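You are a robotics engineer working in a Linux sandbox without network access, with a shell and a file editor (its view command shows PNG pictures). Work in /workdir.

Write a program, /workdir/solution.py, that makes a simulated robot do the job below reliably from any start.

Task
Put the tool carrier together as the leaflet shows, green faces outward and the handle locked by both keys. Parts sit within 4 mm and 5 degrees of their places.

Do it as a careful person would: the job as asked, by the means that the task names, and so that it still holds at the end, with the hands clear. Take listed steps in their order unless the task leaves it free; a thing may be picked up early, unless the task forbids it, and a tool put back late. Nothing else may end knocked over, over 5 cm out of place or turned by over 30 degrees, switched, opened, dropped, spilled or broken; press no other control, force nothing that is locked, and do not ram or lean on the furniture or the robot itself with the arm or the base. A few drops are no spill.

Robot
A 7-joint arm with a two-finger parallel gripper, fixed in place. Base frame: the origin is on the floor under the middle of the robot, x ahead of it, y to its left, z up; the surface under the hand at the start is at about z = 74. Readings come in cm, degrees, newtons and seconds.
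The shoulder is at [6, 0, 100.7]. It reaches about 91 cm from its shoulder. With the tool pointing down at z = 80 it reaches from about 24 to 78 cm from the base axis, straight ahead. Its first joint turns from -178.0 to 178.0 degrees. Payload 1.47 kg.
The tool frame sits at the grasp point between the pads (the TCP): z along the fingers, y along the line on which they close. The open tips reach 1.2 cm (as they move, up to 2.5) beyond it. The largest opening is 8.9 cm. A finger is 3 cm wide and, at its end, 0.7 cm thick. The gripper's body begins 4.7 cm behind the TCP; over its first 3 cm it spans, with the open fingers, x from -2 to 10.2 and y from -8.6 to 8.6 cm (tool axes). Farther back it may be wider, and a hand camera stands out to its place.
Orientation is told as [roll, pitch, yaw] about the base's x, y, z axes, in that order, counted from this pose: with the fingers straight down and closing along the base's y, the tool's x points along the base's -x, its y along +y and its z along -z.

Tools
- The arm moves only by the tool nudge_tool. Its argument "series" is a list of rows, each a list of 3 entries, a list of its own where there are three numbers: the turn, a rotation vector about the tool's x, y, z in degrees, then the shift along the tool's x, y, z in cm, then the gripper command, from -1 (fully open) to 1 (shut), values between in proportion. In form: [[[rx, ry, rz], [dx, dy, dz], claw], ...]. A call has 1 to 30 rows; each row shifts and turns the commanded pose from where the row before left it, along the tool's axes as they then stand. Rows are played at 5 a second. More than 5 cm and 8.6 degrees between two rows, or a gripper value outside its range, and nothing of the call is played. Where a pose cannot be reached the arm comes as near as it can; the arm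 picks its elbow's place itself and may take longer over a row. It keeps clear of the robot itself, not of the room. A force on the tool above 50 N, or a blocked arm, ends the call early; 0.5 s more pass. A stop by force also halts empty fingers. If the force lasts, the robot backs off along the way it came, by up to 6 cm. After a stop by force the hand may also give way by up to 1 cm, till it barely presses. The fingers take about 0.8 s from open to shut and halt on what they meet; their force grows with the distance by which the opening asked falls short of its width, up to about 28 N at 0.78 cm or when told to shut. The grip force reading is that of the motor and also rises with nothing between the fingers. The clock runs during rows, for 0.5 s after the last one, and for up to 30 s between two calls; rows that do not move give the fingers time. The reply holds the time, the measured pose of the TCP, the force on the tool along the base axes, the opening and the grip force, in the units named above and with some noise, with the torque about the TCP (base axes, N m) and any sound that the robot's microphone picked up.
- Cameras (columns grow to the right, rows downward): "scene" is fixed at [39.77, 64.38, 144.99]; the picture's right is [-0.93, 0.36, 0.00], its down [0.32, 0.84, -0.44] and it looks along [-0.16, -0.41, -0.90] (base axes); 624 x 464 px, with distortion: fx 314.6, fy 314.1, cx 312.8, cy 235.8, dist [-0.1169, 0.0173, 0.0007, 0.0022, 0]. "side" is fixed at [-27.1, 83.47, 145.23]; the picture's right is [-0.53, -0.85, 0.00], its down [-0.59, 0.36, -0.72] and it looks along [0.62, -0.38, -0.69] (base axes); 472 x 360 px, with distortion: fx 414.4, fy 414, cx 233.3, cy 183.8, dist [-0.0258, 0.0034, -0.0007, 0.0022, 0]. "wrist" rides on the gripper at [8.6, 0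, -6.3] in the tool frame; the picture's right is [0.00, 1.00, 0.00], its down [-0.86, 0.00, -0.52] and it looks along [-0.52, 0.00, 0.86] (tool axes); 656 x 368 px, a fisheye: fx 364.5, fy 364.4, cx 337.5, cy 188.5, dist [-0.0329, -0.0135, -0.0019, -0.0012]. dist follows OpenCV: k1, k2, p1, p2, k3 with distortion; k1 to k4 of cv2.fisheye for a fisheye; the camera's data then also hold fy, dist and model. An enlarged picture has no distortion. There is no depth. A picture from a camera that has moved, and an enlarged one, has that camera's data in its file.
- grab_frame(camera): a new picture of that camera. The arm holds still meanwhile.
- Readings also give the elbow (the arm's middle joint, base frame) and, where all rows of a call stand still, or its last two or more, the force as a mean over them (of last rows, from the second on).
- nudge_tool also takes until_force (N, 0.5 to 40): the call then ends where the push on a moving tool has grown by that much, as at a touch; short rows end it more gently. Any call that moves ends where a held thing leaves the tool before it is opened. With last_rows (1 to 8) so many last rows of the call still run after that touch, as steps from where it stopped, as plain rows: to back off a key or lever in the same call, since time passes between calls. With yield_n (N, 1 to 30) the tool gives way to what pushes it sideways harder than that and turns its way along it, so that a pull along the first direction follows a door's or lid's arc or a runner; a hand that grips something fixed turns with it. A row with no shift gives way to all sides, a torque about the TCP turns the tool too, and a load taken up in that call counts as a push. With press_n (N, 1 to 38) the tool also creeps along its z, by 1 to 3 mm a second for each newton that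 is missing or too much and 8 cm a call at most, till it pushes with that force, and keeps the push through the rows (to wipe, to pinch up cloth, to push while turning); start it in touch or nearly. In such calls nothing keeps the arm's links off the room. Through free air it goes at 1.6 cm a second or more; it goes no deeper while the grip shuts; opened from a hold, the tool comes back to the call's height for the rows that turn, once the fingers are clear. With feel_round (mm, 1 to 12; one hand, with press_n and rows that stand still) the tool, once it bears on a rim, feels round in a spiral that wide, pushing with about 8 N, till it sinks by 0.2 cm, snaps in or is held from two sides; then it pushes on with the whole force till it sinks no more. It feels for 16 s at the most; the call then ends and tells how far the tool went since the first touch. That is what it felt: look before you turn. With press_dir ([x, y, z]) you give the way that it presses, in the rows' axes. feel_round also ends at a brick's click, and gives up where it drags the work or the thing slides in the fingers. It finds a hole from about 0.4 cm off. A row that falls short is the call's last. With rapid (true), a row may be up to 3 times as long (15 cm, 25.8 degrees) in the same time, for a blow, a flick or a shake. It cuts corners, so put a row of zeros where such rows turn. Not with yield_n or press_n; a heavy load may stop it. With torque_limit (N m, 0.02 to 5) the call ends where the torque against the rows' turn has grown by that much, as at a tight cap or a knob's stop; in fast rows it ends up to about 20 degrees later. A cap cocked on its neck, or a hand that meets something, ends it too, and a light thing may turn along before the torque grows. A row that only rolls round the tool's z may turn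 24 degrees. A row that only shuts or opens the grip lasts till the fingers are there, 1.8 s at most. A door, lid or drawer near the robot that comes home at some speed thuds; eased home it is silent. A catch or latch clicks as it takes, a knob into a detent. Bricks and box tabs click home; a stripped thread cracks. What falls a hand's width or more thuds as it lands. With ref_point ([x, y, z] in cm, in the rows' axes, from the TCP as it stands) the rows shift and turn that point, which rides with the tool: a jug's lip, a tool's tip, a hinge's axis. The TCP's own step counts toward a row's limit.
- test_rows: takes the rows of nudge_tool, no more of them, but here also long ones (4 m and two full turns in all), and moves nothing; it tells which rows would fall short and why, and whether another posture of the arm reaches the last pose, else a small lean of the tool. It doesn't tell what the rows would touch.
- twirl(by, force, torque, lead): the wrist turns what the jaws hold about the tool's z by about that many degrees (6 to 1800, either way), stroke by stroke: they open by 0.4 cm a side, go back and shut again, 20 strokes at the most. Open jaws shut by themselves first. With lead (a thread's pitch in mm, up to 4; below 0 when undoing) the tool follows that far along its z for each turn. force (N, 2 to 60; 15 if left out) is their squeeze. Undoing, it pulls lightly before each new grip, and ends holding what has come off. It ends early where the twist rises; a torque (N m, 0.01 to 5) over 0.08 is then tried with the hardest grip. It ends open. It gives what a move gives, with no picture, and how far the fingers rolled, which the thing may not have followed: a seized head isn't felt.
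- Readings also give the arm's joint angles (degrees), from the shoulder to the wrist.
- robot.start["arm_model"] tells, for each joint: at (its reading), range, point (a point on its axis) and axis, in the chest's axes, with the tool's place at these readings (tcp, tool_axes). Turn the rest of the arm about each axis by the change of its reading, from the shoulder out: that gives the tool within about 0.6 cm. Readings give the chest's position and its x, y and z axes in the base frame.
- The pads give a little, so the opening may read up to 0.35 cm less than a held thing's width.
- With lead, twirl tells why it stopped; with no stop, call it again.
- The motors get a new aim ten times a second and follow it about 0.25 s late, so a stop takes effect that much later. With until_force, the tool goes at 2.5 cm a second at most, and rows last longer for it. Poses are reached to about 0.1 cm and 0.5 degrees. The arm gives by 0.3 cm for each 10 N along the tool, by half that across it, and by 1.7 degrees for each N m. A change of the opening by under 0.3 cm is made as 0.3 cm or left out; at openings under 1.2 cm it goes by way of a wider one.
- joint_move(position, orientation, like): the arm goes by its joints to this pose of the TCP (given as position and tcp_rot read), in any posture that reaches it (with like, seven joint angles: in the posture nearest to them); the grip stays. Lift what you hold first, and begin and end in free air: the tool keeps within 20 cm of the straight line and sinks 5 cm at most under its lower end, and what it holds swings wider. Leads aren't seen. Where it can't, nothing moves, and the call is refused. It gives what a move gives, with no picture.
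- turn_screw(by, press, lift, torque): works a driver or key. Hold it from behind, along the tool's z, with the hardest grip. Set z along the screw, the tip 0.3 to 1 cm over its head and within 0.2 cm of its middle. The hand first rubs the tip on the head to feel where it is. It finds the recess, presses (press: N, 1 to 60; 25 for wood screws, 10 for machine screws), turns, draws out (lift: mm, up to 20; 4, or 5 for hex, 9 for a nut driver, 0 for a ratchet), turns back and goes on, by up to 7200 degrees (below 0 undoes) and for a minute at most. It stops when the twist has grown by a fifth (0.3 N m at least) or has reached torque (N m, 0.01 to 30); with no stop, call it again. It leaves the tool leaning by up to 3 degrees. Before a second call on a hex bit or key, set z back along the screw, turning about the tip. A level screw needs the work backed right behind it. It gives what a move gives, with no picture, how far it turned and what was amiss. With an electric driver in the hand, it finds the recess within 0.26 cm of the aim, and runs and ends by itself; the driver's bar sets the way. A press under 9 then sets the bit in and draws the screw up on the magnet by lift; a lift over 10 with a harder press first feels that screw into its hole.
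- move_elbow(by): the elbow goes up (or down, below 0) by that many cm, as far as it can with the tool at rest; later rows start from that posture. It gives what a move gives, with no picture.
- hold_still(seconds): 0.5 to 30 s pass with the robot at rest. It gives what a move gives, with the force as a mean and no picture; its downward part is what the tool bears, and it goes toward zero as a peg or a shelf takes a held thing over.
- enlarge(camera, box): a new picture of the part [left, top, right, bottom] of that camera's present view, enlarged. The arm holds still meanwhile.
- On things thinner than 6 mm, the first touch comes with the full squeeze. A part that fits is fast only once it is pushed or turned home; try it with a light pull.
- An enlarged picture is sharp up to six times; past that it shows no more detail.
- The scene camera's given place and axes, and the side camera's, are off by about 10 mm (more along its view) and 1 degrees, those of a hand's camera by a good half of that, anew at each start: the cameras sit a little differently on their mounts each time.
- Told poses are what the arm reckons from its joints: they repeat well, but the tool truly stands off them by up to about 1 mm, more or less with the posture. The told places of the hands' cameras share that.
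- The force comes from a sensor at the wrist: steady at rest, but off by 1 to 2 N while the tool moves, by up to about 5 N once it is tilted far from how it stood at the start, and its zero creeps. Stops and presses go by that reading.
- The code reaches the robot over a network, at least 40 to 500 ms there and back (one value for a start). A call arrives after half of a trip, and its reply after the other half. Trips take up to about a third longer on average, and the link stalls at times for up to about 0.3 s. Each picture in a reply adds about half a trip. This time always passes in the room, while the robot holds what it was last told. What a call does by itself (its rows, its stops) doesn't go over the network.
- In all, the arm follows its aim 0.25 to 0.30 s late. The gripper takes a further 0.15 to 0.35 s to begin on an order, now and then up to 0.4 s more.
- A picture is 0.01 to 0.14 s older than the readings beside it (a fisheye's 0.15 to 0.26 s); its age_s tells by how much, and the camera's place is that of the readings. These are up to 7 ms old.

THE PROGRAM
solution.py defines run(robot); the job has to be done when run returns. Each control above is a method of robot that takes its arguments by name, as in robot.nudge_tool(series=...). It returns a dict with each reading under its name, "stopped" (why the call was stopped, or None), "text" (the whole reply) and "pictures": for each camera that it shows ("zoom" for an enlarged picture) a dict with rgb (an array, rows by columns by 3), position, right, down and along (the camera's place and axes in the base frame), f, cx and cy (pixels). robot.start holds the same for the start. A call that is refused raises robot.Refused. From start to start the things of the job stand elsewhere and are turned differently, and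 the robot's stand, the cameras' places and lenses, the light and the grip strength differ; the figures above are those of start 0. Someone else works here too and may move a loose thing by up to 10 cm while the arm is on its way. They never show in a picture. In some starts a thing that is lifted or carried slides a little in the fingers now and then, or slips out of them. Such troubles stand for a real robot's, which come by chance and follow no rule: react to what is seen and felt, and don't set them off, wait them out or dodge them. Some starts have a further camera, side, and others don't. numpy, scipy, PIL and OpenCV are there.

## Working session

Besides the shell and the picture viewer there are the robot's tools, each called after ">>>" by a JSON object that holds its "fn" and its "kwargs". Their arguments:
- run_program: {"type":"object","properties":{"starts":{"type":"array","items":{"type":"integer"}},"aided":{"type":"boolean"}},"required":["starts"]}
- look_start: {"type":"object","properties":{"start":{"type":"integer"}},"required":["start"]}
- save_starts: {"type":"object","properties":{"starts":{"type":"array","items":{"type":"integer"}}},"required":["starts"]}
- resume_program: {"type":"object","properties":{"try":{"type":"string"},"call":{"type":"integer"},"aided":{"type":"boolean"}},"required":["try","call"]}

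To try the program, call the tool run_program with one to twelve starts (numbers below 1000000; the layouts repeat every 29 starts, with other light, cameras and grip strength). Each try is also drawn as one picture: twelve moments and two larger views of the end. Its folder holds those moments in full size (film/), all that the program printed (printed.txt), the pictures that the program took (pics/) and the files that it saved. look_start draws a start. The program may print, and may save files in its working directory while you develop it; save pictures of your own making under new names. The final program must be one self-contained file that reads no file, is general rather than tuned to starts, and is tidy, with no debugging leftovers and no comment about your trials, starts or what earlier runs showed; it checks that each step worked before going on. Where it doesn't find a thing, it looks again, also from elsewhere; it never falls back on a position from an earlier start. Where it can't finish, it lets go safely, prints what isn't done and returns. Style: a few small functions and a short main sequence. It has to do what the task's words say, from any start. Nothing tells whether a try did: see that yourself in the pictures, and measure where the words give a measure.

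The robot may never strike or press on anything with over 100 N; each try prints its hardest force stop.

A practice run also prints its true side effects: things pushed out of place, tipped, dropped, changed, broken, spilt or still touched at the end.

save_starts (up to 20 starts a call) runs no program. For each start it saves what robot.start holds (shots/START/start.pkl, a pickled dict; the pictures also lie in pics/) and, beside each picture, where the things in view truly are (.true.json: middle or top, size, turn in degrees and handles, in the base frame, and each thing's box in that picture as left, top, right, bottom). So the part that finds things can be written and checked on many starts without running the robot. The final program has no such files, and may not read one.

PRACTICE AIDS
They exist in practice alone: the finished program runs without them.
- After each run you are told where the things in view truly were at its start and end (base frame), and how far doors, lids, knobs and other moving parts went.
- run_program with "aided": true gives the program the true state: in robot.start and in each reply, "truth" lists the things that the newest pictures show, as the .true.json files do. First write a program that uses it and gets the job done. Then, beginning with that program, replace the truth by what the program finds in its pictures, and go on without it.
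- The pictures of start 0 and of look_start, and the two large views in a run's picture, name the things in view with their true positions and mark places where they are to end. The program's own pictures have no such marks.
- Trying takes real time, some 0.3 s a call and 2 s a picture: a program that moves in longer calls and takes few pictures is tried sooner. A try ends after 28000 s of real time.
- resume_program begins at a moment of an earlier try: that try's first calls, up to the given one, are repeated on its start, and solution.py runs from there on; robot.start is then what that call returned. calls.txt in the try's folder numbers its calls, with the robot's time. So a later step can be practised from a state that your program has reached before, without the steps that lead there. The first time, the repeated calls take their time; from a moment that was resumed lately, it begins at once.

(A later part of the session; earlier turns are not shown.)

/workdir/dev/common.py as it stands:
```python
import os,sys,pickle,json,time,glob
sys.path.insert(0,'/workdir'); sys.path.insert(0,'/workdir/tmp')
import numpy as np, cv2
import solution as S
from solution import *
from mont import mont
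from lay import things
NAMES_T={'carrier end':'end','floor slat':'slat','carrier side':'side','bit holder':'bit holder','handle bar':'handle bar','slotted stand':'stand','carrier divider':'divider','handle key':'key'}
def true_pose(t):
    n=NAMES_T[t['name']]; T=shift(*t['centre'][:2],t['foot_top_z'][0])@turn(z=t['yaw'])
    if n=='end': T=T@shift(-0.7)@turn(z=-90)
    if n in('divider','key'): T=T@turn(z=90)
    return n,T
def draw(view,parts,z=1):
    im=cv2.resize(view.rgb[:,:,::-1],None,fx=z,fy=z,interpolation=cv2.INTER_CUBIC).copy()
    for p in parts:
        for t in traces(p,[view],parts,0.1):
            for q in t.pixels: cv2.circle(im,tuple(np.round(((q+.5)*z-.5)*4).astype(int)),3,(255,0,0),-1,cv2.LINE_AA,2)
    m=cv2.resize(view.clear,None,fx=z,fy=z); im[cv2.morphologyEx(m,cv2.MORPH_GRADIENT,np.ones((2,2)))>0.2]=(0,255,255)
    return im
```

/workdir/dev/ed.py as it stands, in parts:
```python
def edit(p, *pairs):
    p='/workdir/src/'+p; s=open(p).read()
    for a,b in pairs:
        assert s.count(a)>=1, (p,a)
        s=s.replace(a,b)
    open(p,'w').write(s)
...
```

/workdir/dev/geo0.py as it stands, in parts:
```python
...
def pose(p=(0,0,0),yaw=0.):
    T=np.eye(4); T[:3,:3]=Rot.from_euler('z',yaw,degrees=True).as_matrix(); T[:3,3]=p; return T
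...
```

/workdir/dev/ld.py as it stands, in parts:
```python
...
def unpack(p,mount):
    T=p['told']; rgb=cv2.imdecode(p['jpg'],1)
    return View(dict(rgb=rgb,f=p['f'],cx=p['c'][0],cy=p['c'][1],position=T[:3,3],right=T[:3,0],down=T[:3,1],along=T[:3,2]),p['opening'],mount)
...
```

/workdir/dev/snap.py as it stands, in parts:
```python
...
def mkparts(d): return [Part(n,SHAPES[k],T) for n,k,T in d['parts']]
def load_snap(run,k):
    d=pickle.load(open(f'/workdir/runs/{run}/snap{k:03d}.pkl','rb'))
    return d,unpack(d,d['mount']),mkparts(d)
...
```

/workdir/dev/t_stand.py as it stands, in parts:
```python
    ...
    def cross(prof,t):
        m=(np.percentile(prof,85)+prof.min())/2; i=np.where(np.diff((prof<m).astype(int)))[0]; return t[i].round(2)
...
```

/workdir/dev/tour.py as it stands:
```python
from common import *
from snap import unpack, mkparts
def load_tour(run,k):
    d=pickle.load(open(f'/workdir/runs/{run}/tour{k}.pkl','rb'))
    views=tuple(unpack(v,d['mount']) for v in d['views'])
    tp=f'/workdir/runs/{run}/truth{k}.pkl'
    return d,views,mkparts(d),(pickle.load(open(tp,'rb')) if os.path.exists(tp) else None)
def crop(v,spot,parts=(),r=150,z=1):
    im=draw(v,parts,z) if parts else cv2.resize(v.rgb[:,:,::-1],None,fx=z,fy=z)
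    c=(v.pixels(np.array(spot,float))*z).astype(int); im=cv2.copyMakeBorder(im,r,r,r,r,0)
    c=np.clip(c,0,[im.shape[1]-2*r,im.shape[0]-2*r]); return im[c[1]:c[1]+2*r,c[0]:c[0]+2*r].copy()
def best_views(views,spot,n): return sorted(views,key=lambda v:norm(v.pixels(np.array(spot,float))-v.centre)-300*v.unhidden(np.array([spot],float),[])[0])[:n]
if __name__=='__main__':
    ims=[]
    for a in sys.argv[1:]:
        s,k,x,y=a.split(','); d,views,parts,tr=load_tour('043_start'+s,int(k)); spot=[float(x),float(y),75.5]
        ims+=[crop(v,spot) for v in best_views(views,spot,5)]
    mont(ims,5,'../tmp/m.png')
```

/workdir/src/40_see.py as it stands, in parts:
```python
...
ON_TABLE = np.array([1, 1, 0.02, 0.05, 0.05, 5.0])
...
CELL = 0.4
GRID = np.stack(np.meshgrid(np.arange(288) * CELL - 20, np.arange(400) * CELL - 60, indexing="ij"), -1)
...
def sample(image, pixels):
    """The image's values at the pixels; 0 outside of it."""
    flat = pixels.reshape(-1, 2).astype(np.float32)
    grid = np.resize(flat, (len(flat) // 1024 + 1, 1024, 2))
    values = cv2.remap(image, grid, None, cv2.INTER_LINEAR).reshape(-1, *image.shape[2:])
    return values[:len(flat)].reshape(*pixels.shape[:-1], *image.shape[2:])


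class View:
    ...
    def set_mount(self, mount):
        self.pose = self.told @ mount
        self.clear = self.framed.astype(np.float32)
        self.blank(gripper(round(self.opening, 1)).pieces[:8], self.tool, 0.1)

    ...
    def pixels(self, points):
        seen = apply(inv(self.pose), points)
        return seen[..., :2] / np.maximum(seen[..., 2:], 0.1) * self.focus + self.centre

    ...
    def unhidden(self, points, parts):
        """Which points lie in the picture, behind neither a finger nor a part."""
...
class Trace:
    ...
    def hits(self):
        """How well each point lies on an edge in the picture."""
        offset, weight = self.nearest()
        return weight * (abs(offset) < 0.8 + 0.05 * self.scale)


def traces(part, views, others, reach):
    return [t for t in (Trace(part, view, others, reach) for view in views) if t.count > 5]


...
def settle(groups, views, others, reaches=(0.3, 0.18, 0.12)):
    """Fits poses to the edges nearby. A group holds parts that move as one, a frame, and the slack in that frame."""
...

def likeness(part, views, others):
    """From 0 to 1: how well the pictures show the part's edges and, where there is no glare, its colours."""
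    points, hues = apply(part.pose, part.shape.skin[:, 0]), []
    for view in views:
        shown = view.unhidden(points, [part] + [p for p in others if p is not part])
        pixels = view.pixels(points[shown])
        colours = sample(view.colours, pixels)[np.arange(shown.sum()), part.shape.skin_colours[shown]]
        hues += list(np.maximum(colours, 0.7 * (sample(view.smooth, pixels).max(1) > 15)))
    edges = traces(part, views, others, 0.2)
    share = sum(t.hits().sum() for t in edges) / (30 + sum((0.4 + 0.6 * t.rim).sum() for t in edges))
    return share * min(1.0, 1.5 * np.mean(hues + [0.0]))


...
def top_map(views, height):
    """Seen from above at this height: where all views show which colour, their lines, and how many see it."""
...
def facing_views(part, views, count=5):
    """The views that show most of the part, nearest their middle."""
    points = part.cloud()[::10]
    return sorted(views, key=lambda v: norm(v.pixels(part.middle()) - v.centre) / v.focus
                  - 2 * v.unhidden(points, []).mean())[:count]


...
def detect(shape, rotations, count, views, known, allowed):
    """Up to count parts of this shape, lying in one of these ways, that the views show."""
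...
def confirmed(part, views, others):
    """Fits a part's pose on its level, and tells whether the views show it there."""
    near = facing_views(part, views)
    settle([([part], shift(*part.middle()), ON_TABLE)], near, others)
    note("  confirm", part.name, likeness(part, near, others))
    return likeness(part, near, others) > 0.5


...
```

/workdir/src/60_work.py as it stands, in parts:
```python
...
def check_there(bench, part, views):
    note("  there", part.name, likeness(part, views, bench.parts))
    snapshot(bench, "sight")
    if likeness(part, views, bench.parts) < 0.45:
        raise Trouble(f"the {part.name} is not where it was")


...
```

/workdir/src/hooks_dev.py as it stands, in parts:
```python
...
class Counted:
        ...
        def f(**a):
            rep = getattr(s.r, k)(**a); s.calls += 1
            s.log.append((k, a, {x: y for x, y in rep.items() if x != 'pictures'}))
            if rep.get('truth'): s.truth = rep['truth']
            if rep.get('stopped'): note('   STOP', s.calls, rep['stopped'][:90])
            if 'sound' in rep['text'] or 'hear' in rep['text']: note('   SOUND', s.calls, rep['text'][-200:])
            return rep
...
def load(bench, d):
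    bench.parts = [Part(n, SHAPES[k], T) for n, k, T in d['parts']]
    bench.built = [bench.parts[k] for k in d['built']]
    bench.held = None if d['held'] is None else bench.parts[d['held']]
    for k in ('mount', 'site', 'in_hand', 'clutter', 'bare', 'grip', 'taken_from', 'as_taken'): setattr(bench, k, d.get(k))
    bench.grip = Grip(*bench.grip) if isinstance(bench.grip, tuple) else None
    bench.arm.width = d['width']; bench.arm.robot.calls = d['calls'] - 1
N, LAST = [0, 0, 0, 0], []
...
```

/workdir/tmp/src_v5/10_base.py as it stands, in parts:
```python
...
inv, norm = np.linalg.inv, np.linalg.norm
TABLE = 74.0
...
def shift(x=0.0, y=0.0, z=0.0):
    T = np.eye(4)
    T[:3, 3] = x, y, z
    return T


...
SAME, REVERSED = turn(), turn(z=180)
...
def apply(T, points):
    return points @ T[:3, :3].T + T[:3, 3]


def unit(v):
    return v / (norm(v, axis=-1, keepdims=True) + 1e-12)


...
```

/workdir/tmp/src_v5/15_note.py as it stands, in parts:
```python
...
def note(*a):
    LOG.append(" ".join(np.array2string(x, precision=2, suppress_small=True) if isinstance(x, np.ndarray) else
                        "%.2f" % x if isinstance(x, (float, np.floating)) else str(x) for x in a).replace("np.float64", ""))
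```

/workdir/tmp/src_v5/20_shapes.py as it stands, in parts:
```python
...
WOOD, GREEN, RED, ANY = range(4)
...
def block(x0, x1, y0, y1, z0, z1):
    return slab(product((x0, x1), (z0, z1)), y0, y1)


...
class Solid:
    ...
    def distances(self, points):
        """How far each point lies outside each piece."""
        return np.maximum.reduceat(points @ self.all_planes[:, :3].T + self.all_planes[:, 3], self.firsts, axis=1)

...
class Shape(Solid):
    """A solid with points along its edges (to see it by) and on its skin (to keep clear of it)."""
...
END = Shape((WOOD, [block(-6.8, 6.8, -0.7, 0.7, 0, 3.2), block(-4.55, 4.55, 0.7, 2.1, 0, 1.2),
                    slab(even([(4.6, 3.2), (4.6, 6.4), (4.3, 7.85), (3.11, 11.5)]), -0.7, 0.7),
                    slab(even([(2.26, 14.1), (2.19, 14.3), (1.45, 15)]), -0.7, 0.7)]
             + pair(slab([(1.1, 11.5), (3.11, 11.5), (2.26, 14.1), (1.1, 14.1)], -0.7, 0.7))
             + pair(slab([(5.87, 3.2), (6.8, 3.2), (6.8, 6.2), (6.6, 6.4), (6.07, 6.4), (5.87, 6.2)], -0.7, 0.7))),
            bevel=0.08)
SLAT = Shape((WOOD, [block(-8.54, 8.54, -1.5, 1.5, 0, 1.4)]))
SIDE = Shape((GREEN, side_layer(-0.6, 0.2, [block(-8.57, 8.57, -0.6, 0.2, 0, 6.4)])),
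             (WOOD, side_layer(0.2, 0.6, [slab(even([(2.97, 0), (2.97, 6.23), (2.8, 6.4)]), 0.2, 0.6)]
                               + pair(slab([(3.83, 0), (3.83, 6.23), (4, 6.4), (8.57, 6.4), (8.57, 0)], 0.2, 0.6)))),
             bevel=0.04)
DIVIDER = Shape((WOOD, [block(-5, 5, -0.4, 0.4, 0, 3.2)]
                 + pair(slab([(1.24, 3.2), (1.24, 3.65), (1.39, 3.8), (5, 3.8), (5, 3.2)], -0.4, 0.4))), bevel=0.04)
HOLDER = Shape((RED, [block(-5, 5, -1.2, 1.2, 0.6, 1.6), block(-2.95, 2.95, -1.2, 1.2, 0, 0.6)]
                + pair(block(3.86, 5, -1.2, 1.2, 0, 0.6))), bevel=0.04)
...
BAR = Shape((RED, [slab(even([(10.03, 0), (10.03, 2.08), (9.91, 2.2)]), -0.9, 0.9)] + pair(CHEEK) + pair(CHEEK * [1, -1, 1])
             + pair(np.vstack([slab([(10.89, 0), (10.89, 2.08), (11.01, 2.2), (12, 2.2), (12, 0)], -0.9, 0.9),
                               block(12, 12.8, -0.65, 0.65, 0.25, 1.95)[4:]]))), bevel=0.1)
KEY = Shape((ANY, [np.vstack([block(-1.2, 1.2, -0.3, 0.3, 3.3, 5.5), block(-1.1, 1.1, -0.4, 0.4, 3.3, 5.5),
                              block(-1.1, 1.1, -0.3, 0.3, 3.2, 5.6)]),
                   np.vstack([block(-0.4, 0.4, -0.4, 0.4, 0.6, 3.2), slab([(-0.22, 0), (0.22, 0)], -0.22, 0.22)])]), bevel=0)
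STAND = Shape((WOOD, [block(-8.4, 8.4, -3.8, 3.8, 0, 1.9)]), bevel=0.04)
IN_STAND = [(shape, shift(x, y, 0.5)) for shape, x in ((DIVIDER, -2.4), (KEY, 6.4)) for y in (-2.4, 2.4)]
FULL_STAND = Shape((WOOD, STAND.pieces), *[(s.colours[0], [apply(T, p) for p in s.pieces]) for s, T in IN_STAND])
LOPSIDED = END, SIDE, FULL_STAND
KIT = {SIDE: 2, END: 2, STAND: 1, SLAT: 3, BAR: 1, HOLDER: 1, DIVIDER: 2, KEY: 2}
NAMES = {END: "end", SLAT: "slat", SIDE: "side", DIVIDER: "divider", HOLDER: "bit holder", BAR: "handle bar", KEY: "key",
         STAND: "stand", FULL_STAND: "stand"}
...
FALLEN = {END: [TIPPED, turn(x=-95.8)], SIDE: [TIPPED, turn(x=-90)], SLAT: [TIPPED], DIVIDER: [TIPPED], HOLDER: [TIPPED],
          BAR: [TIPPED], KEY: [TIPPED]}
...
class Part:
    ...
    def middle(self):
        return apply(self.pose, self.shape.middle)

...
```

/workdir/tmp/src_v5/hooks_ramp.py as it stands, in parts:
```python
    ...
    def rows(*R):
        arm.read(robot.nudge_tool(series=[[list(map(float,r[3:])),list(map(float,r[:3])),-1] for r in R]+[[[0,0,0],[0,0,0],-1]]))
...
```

View /workdir/tmp/m.png

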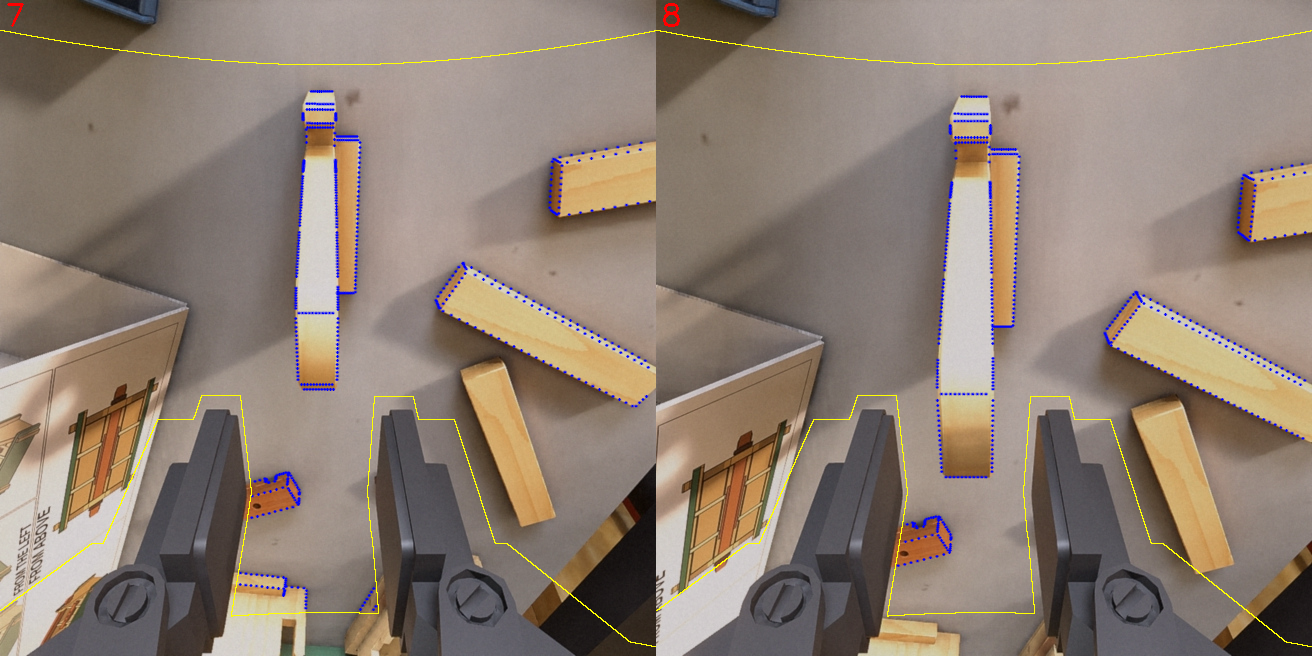

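```bash
cd /workdir; cp -r src tmp/src_v6; PYTHONPATH=dev python3 - <<'E'
from ed import *
edit('20_shapes.py',
('STAND = Shape((WOOD, [block(-8.4, 8.4, -3.8, 3.8, 0, 1.9)]), bevel=0.04)',
'''STAND = Shape((WOOD, [block(-8.4, 8.4, -3.8, 3.8, 0, 0.5)]
               + [block(-8.4, 8.4, *y, 0.5, 1.9) for y in ((-3.8, -2.88), (-1.93, 1.93), (2.88, 3.8))]
               + [block(*x, y, y + 0.95, 0.5, 1.9) for x in ((-8.4, -7.5), (2.75, 5.92), (6.88, 8.4)) for y in (-2.88, 1.93)]),
              bevel=0.04)'''),
('FULL_STAND = Shape((WOOD, STAND.pieces), *[(s.colours[0], [apply(T, p) for p in s.pieces]) for s, T in IN_STAND])',
 'FULL_STAND = Shape((WOOD, [block(-8.4, 8.4, -3.8, 3.8, 0, 1.9)]),\n                   *[(s.colours[0], [apply(T, p) for p in s.pieces]) for s, T in IN_STAND])'))
edit('40_see.py',
('''def likeness(part, views, others):
''','''def edge_share(part, views, others):
    """From 0 to 1: how well the pictures show the part's edges."""
    edges = traces(part, views, others, 0.2)
    return sum(t.hits().sum() for t in edges) / (30 + sum((0.4 + 0.6 * t.rim).sum() for t in edges))


def likeness(part, views, others):
'''),
('''    edges = traces(part, views, others, 0.2)
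    share = sum(t.hits().sum() for t in edges) / (30 + sum((0.4 + 0.6 * t.rim).sum() for t in edges))
    return share * min''','''    return edge_share(part, views, others) * min'''),
('''    """From 0 to 1: how well the pictures show the part's edges and, where there is no glare, its colours."""''','''    """The same for its edges and, where there is no glare, its colours."""'''))
edit('60_work.py',
('''    note("  there", part.name, likeness(part, views, bench.parts))''','''    note("  there", part.name, edge_share(part, views, bench.parts))'''),
('''    if likeness(part, views, bench.parts) < 0.45:''','''    if edge_share(part, views, bench.parts) < 0.45:'''))
E
src/build.sh; cd dev; cat > t_conf.py <<'E'
from tour import *
NT=NAMES_T
def err(p,tr):
    c=[t for t in tr if NT.get(t['name'])==p.name]
    if not c: return 9.9,0
    t=min(c,key=lambda t:norm(p.middle()-t['centre'])); return norm(p.middle()-t['centre']), np.degrees(np.arccos(np.clip(p.pose[2,2],-1,1)))-t['tilt']
if __name__=='__main__':
  for s in (3,7,12,16,22,26):
    for k in (2,3,4):
        d,views,parts,tr=load_tour('043_start%d'%s,k); out=[]
        for p in parts:
            near=facing_views(p,views); settle([([p], shift(*p.middle()), ON_TABLE)], near, parts); l=likeness(p,near,parts); e,a=err(p,tr)
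            if l<0.68 or e>0.3 or abs(a)>2: out.append('%s %.2f(%.1f,%d)'%(p.name,l,e,a))
        print(s,k,len(parts),' '.join(out))
E
time python3 t_conf.py
```

```text
3 2 12 stand 0.78(9.9,0) divider 0.65(0.2,0)
3 3 9 
3 4 6 stand 0.77(9.9,0)
7 2 10 side 0.12(3.8,-89) side 0.11(3.3,-69) stand 0.79(9.9,0)
7 3 6 stand 0.82(9.9,0) key 0.60(0.1,0)
7 4 5 stand 0.85(9.9,0)
12 2 11 stand 0.79(9.9,0) key 0.63(0.1,0)
12 3 8 stand 0.83(9.9,0) key 0.65(0.1,0)
12 4 5 stand 0.86(9.9,0)
16 2 11 side 0.06(4.8,-89) side 0.07(3.7,-89) end 0.24(1.5,0) stand 0.80(9.9,0)
16 3 6 stand 0.88(9.9,0)
16 4 4 stand 0.89(9.9,0)
22 2 11 stand 0.81(9.9,0) key 0.39(0.4,-14) handle bar 0.00(6.2,0)
22 3 6 stand 0.83(9.9,0)
22 4 4 stand 0.85(9.9,0)
26 2 11 stand 0.71(9.9,0) key 0.60(0.1,0)
26 3 9 end 0.07(11.0,-89) stand 0.72(9.9,0) divider 0.53(0.1,0) key 0.59(0.1,0) bit holder 0.04(5.3,0)
26 4 4 stand 0.67(9.9,0)
real	0m11.583s
user	0m11.420s
sys	0m0.308s
```

```bash
cd /workdir/dev; grep -n "def edge_share" ../src/40_see.py; cat > hunt.py <<'E'
from tour import *
from t_conf import err
LEVELS = np.arange(0, 11, CELL)

def unexplained(views, known):
    """Maps from above, level upon level, of the lines and colours that the known parts do not account for."""
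    for view in views:
        for trace in (t for part in known for t in traces(part, [view], known, 0.1)):
            for pixel in trace.pixels:
                cv2.circle(view.clear, np.rint(pixel).astype(int), 5, 0, -1)
    colours, lines, _ = (np.stack(maps, 2) for maps in zip(*[top_map.__wrapped__(views, height) for height in LEVELS]))
    for view in views:
        view.set_mount(inv(view.told) @ view.pose)
    solid = np.zeros(lines.shape, bool)
    for part in known:
        corners = voxels(apply(part.pose, part.shape.corners))
        box = np.array(list(product(*[range(a, b + 1) for a, b in zip(np.min(corners, 1), np.max(corners, 1))])))
        solid[tuple(box.T)] |= part.shape.distances(apply(inv(part.pose), box * CELL + ORIGIN)).min(1) < -0.1
    return (lines * ~solid).astype(np.complex64), np.where(solid[..., None], -3, colours).astype(np.float32)

ORIGIN = np.r_[GRID[0, 0], TABLE]
def voxels(points):
    index = np.clip(np.rint((points - ORIGIN) / CELL), 0, np.r_[GRID.shape[:2], len(LEVELS)] - 1).astype(int)
    return index[..., 0], index[..., 1], index[..., 2]

def fitness(shape, turns, places, lines, colours):
    """For many poses at once: how well the edges lie on the lines and the skin on its colour, above the table."""
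    edges = shape.edges[np.linspace(0, len(shape.edges) - 1, 90).astype(int)]
    pick = np.linspace(0, len(shape.skin) - 1, 30).astype(int)
    points, ways, skin = (v.astype(np.float32) @ turns.transpose(0, 2, 1) for v in (edges[:, 0], edges[:, 1], shape.skin[pick, 0]))
    weight = np.clip(0.5 + np.maximum(turns[:, 2] @ edges[:, 2].T, turns[:, 2] @ edges[:, 3].T), 0, 1)
    doubled = (ways[..., 0] - 1j * ways[..., 1]) ** 2 * weight
    on_lines = (lines[voxels(points + places[:, None])] * doubled).real.sum(1) / (abs(doubled).sum(1) + 10)
    in_colour = colours[(*voxels(skin + places[:, None]), shape.skin_colours[pick])].mean(1)
    return on_lines + W * in_colour - 0.3 * np.maximum(TABLE - 0.2 - places[:, 2] - points[..., 2].min(1), 0)
W=0.2
def tumbled_poses(shape, lines, colours, allowed, n=150000):
    rng = np.random.default_rng(0)
    strength = (abs(lines) ** 4 * ndimage.maximum_filter(colours[..., ANY], 3).clip(0) * allowed[..., None]).astype(float).ravel()
    seeds = rng.choice(len(strength), n, p=strength / strength.sum())
    edges = shape.edges[rng.integers(len(shape.edges), size=n)]
    onto_x = np.stack([edges[:, 1], edges[:, 2], np.cross(edges[:, 1], edges[:, 2])], 1)
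    angles = np.c_[rng.uniform(0, 360, n), rng.normal(0, 15, n), np.angle(lines.ravel()[seeds], True) / 2 + 180 * rng.integers(2, size=n)]
    turns = Rotation.from_euler("xyz", angles, degrees=True).as_matrix() @ onto_x
    places = np.transpose(np.unravel_index(seeds, lines.shape)) * CELL + ORIGIN - np.einsum("nij,nj->ni", turns, edges[:, 0])
    def rated(turns, places):
        return np.concatenate([fitness(shape, turns[k:k + 5000].astype(np.float32), places[k:k + 5000].astype(np.float32), lines, colours) for k in range(0, len(turns), 5000)])
    for keep, size in zip((1500, 1500, 1000, 700, 500, 400, 300, 300, 300, 300), np.geomspace(1, 0.2, 10)):
        best = np.argsort(-(rated(turns, places) if len(turns)==n else score))[:keep]
        turns, places = turns[best], places[best]
        moves = rng.normal(0, size, (keep, 12, 6)) * rng.integers(2, size=(keep, 12, 6)) * np.r_[0.3 + shape.size / 15, 60 / (shape.size.sum() - shape.size)]
        moves[:, 0] = 0
        T = turns[:, None] @ Rotation.from_rotvec(moves[..., 3:].reshape(-1, 3), degrees=True).as_matrix().reshape(keep, 12, 3, 3)
        P = places[:, None] + np.einsum("nij,nkj->nki", turns, moves[..., :3] + shape.middle) - T @ shape.middle
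        sc = rated(T.reshape(-1, 3, 3), P.reshape(-1, 3)).reshape(keep, 12)
        pick = np.arange(keep), sc.argmax(1)
        turns, places, score = T[pick], P[pick], sc[pick]
    out=[]
    for k in np.argsort(-score):
        pose = shift(*places[k]); pose[:3,:3]=turns[k]
        if all(norm(apply(pose, shape.corners) - apply(o, shape.corners), axis=1).max() > 1.0 for _,o in out): out.append((score[k], pose))
        if len(out)==40: break
    return out
FREE=np.array([1,1,1,8,8,8.])
def polish(part,views,known):
    near=facing_views(part,views)
    settle([([part], shift(*part.middle()), FREE)], near, known, (0.5,0.3,0.18,0.12))
    return likeness(part,near,known)
def scene(s,k):
    run='043_start%d'%s
    d,views,parts,tr=load_tour(run,k)
    bare=pickle.load(open(f'../runs/{run}/state0.pkl','rb'))['bare']
    parts=[p for p in parts if p.shape is STAND or confirmed(p,views,parts)]
    allowed=ndimage.binary_dilation(bare>0,iterations=5)
    for shape in (SIDE,END,SLAT,BAR,HOLDER,DIVIDER,KEY):
        m=KIT[shape]-sum(p.shape is shape for p in parts)
        if m: parts+=[p for p in detect(shape,[SAME]*(shape is not KEY)+FALLEN[shape],m,views,parts,allowed) if likeness(p,facing_views(p,views),parts)>0.68]
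    return views,parts,tr,allowed
if __name__=='__main__':
    for a in sys.argv[1:]:
        s,k=map(int,a.split(',')); t0=time.time(); views,parts,tr,allowed=scene(s,k)
        print('==',a,[(p.name,round(err(p,tr)[0],1)) for p in parts if p.name!='stand' and err(p,tr)[0]>0.3],'%.0fs'%(time.time()-t0)); t0=time.time()
        lines,colours=unexplained(views,parts); print('  vol %.0fs'%(time.time()-t0))
        for shape in (SIDE,END,SLAT,BAR,HOLDER,DIVIDER,KEY):
            m=KIT[shape]-sum(p.shape is shape for p in parts)
            if not m: continue
            t0=time.time(); c=tumbled_poses(shape,lines,colours,allowed); t1=time.time(); rows=[]
            for i,(sc,pose) in enumerate(c):
                p=Part(NAMES[shape],shape,pose); rows.append((polish(p,views,parts),i,sc,p))
            rows.sort(key=lambda r:-r[0])
            print('  ',NAMES[shape],m,'%.0f+%.0fs'%(t1-t0,time.time()-t1),' '.join('%.2f#%d(%.1f,%d)'%(r[0],r[1],*err(r[3],tr)) for r in rows[:7]))
E
time python3 hunt.py 12,4 16,4
```

```text
205:def edge_share(part, views, others):
== 12,4 [] 24s
  vol 4s
   side 2 2+2s 0.78#3(0.1,4) 0.66#1(0.4,10) 0.66#18(0.1,0) 0.58#31(0.1,5) 0.54#39(0.1,37) 0.50#13(1.0,7) 0.48#5(0.7,21)
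   divider 1 2+1s 0.55#34(16.7,-34) 0.54#35(15.1,-22) 0.53#0(16.6,-28) 0.53#12(16.6,-42) 0.52#16(16.6,-41) 0.52#32(18.5,-26) 0.52#7(16.5,-41)
   key 2 1+1s 0.49#29(26.4,2) 0.48#31(26.4,-5) 0.48#26(26.4,-5) 0.47#13(26.3,16) 0.47#20(26.3,7) 0.47#28(26.3,4) 0.46#1(26.3,0)
== 16,4 [] 24s
  vol 5s
   side 1 2+2s 0.57#0(0.1,1) 0.44#6(0.7,14) 0.44#7(0.5,-9) 0.35#37(85.3,5) 0.33#19(0.9,9) 0.30#12(1.2,-9) 0.26#39(11.9,-71)
   handle bar 1 2+1s 0.90#13(0.1,5) 0.89#31(0.0,1) 0.89#12(0.1,-2) 0.89#3(0.1,-2) 0.89#0(0.1,2) 0.89#6(0.1,-2) 0.89#18(0.1,2)
   divider 2 2+1s 0.73#2(0.1,0) 0.68#15(0.1,3) 0.47#12(24.1,20) 0.47#38(1.9,104) 0.46#7(24.1,18) 0.45#3(24.1,18) 0.43#36(1.8,102)
   key 2 2+1s 0.59#12(28.0,59) 0.58#5(28.5,33) 0.57#6(28.1,29) 0.56#3(28.4,11) 0.56#0(28.8,16) 0.55#25(64.8,79) 0.55#38(27.8,55)
real	1m17.609s
user	1m53.777s
sys	0m3.048s
```

```bash
cd /workdir/dev; cat > t_col.py <<'E'
from tour import *
for run in ['043_start%d'%s for s in (3,7,12,16,22,26)]+['040_start%d'%s for s in (21,24,25,27)]+['039_start%d'%s for s in (15,17,19,20)]:
    d0=pickle.load(open(f'../runs/{run}/state0.pkl','rb')); d=pickle.load(open(f'../runs/{run}/tour1.pkl','rb'))
    views=[unpack(v,d0['mount']) for v in d['views']]; parts=mkparts(d0); out=[]
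    for shape in (KEY,HOLDER,DIVIDER):
        rows=[]
        for p in [p for p in parts if p.shape is shape]:
            pts=apply(p.pose,shape.skin[:,0])
            for v in facing_views(p,views):
                sh=v.unhidden(pts,parts); L=np.log(v.smooth**2+4); r,g,b=L.transpose(2,0,1); red,yel=r-g,g-b
                grey=(np.hypot(red,yel)<0.25)&(v.clear>0); red=red-np.median(red[grey]); yel=yel-np.median(yel[grey]); lum=g-np.median(g[grey])
                M=np.dstack([np.degrees(np.arctan2(yel,red)),np.hypot(red,yel),lum]).astype(np.float32)
                if sh.any(): rows+=list(sample(M,v.pixels(pts[sh])))
        q=np.percentile(rows,[15,50,85],axis=0); out.append('%s h%d/%d/%d t%.2f/%.2f l%.1f/%.1f/%.1f'%(NAMES[shape][:3],*q[:,0],*q[:2,1],*q[:,2]))
    print(run[4:],' | '.join(out))
E
python3 t_col.py
```

```text
start3 key h28/48/56 t0.17/0.38 l-0.9/-0.6/-0.3 | bit h35/44/50 t0.35/0.57 l-0.9/-0.4/-0.2 | div h63/66/71 t0.23/0.30 l-0.3/-0.1/0.2
start7 key h43/52/57 t0.33/0.42 l-0.8/-0.6/-0.2 | bit h28/40/46 t0.32/0.51 l-0.9/-0.7/-0.3 | div h62/64/67 t0.26/0.33 l-0.3/-0.0/0.2
start12 key h35/52/57 t0.23/0.37 l-0.6/-0.4/-0.1 | bit h30/39/44 t0.32/0.52 l-1.0/-0.4/-0.1 | div h60/63/65 t0.28/0.33 l-0.2/0.0/0.2
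start16 key h42/52/57 t0.31/0.42 l-0.8/-0.5/-0.1 | bit h34/44/51 t0.35/0.60 l-1.1/-0.5/-0.3 | div h61/63/66 t0.31/0.40 l-0.3/-0.1/0.1
start22 key h33/49/57 t0.25/0.40 l-0.9/-0.6/-0.3 | bit h30/41/46 t0.29/0.45 l-1.0/-0.4/-0.2 | div h65/68/73 t0.20/0.26 l-0.0/0.2/0.4
start26 key h34/51/57 t0.24/0.34 l-0.6/-0.3/-0.1 | bit h35/42/48 t0.36/0.57 l-0.7/-0.3/-0.1 | div h62/64/67 t0.25/0.31 l-0.2/0.1/0.4
start21 key h31/51/57 t0.16/0.38 l-0.7/-0.5/-0.1 | bit h28/39/45 t0.30/0.49 l-1.1/-0.5/-0.3 | div h61/64/67 t0.28/0.35 l-0.3/0.0/0.2
start24 key h40/51/58 t0.34/0.46 l-0.6/-0.4/-0.1 | bit h37/45/51 t0.40/0.66 l-0.8/-0.2/0.1 | div h62/64/66 t0.26/0.33 l-0.1/0.2/0.5
start25 key h34/52/57 t0.23/0.38 l-0.7/-0.4/-0.1 | bit h33/43/49 t0.37/0.56 l-1.0/-0.5/-0.3 | div h60/63/65 t0.27/0.33 l-0.2/0.0/0.3
start27 key h40/51/56 t0.28/0.38 l-0.7/-0.4/-0.1 | bit h27/34/44 t0.26/0.41 l-0.7/-0.4/-0.3 | div h61/64/67 t0.27/0.36 l-0.3/-0.0/0.3
start15 key h40/52/57 t0.25/0.38 l-0.6/-0.3/0.0 | bit h29/37/46 t0.31/0.46 l-0.7/-0.5/-0.4 | div h61/64/66 t0.27/0.34 l-0.1/0.1/0.4
start17 key h38/53/57 t0.22/0.39 l-0.8/-0.5/-0.1 | bit h30/43/50 t0.36/0.60 l-1.1/-0.6/-0.3 | div h61/63/65 t0.31/0.37 l-0.3/-0.1/0.2
start19 key h29/49/56 t0.21/0.39 l-0.8/-0.5/-0.1 | bit h34/45/49 t0.38/0.63 l-1.0/-0.5/-0.2 | div h61/63/65 t0.28/0.44 l-0.5/-0.2/0.2
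start20 key h40/52/56 t0.25/0.39 l-0.6/-0.3/-0.0 | bit h29/40/49 t0.29/0.51 l-1.1/-0.3/0.0 | div h62/65/69 t0.21/0.29 l-0.1/0.2/0.4
```

```bash
cd /workdir/dev; cat > t_col2.py <<'E'
from tour import *
for s,k in ((3,3),(12,4),(16,4),(22,4),(7,4),(26,4)):
    d,views,parts,tr=load_tour('043_start%d'%s,k)
    for t in tr:
        if t['name']!='handle key' or t['centre'][2]<70: continue
        out=[]
        for v in best_views(views,t['centre'],4):
            L=np.log(v.smooth**2+4); r,g,b=L.transpose(2,0,1); red,yel=r-g,g-b
            grey=(np.hypot(red,yel)<0.25)&(v.clear>0); red=red-np.median(red[grey]); yel=yel-np.median(yel[grey]); lum=r-np.median(r[grey])
            c=v.pixels(np.array(t['centre'])).astype(int); w=(slice(max(c[1]-22,0),c[1]+22),slice(max(c[0]-22,0),c[0]+22))
            if not lum[w].size: continue
            m=(lum[w]<np.percentile(lum[w],12))
            out.append('h%d t%.2f l%.1f'%(np.degrees(np.arctan2(np.median(yel[w][m]),np.median(red[w][m]))),np.hypot(np.median(yel[w][m]),np.median(red[w][m])),np.median(lum[w][m])))
        print(s,k,t['tilt'],' | '.join(out))
E
python3 t_col2.py
```

```text
3 3 90 h44 t0.20 l-0.6 | h56 t0.27 l-0.8 | h43 t0.41 l-0.9 | h44 t0.50 l-0.3
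3 3 0 h47 t0.47 l-0.5 | h42 t0.46 l-0.4 | h41 t0.46 l-0.3 | h47 t0.53 l-0.6
12 4 90 h34 t0.23 l-0.5 | h36 t0.32 l-0.8 | h45 t0.51 l-0.5 | h39 t0.24 l-0.6
12 4 85 h33 t0.35 l-0.5 | h38 t0.41 l-0.7 | h41 t0.40 l-0.7 | h33 t0.27 l-0.7
16 4 15 h48 t0.43 l-0.4 | h39 t0.37 l-0.3 | h50 t0.52 l-0.5 | h-84 t0.06 l-0.9
16 4 53 h50 t0.37 l-0.7 | h58 t0.17 l-0.5 | h52 t0.34 l-0.7 | h43 t0.09 l-0.6
22 4 15 h46 t0.50 l-0.5 | h46 t0.41 l-0.6 | h48 t0.50 l-0.4 | h51 t0.58 l-0.9
22 4 90 h52 t0.60 l-1.1 | h51 t0.56 l-1.4 | h54 t0.43 l-1.3 | h51 t0.60 l-0.9
7 4 35 h47 t0.57 l-0.4 | h47 t0.49 l-0.6 | h49 t0.62 l-0.6 | h-56 t0.04 l-1.3
26 4 15 h49 t0.44 l-0.3 | h46 t0.45 l-0.5 | h50 t0.51 l-0.6 | h55 t0.12 l-0.3
26 4 15 h44 t0.38 l-0.3 | h44 t0.40 l-0.4 | h45 t0.44 l-0.5 | h-107 t0.03 l-1.0
```

```bash
cd /workdir/dev; cat > t_col3.py <<'E'
from tour import *
from snap import load_snap
def share(part,views,others,cls):
    points=apply(part.pose,part.shape.skin[:,0]); N=part.shape.skin[:,1]@part.pose[:3,:3].T; h=[];w=[]
    for v in views:
        sh=v.unhidden(points,[part]+[p for p in others if p is not part]); px=v.pixels(points[sh])
        h+=list(sample(v.colours,px)[:,cls]); w+=list((N[sh]*unit(v.pose[:3,3]-points[sh])).sum(1).clip(0)**2)
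    h,w=np.array(h),np.array(w); return h.mean(), h@w/w.sum()
for run in ['043_start%d'%s for s in (3,7,12,16,22,26)]+['040_start%d'%s for s in (22,24,26,27)]+['039_start%d'%s for s in (16,17,19,20)]:
    d0=pickle.load(open(f'../runs/{run}/state0.pkl','rb')); d=pickle.load(open(f'../runs/{run}/tour1.pkl','rb'))
    views=[unpack(v,d0['mount']) for v in d['views']]; parts=mkparts(d0); out=[]
    for p in [p for p in parts if p.shape is KEY]:
        near=facing_views(p,views); out.append('e%.2f any%.2f red%.2f/%.2f'%(edge_share(p,near,parts),share(p,near,parts,ANY)[0],*share(p,near,parts,RED)))
    if run[:3]!='043':
        n=len(glob.glob(f'../runs/{run}/snap*')); d,v,parts=load_snap(run,n); vs=[v,unpack(d['other'],d['mount'])]
        for p in [p for p in parts if p.shape is KEY]: out.append('BAR e%.2f any%.2f red%.2f/%.2f'%(edge_share(p,vs,parts),share(p,vs,parts,ANY)[0],*share(p,vs,parts,RED)))
    print(run[4:],' | '.join(out))
E
python3 t_col3.py
```

```text
start3 e0.73 any0.73 red0.43/0.57 | e0.74 any0.86 red0.57/0.60
start7 e0.71 any0.92 red0.43/0.64 | e0.71 any0.91 red0.50/0.55
start12 e0.76 any0.80 red0.35/0.54 | e0.73 any0.84 red0.47/0.56
start16 e0.77 any0.88 red0.35/0.57 | e0.76 any0.90 red0.52/0.66
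start22 e0.77 any0.73 red0.47/0.58 | e0.74 any0.94 red0.55/0.62
start26 e0.75 any0.77 red0.35/0.46 | e0.69 any0.80 red0.48/0.54
start22 e0.76 any0.73 red0.48/0.60 | e0.76 any0.93 red0.54/0.63 | BAR e0.73 any0.77 red0.49/0.65 | BAR e0.74 any0.84 red0.81/0.79
start24 e0.75 any0.83 red0.41/0.61 | e0.71 any0.98 red0.54/0.61 | BAR e0.71 any0.77 red0.45/0.61 | BAR e0.77 any0.76 red0.69/0.79
start26 e0.75 any0.78 red0.37/0.50 | e0.69 any0.82 red0.50/0.60 | BAR e0.74 any0.73 red0.46/0.64 | BAR e0.73 any0.70 red0.60/0.73
start27 e0.72 any0.82 red0.40/0.59 | e0.67 any0.87 red0.50/0.67 | BAR e0.73 any0.79 red0.72/0.84 | BAR e0.75 any0.74 red0.48/0.68
start16 e0.76 any0.88 red0.33/0.57 | e0.75 any0.90 red0.43/0.57 | BAR e0.76 any0.81 red0.69/0.78 | BAR e0.75 any0.92 red0.70/0.85
start17 e0.76 any0.82 red0.31/0.51 | e0.69 any0.84 red0.40/0.58 | BAR e0.77 any0.69 red0.38/0.51 | BAR e0.66 any0.81 red0.68/0.85
start19 e0.76 any0.81 red0.46/0.61 | e0.79 any0.80 red0.49/0.61 | BAR e0.75 any0.90 red0.66/0.85 | BAR e0.77 any0.84 red0.83/0.86
start20 e0.71 any0.84 red0.41/0.57 | e0.74 any0.84 red0.49/0.61 | BAR e0.75 any0.69 red0.36/0.58 | BAR e0.66 any0.67 red0.63/0.78
```

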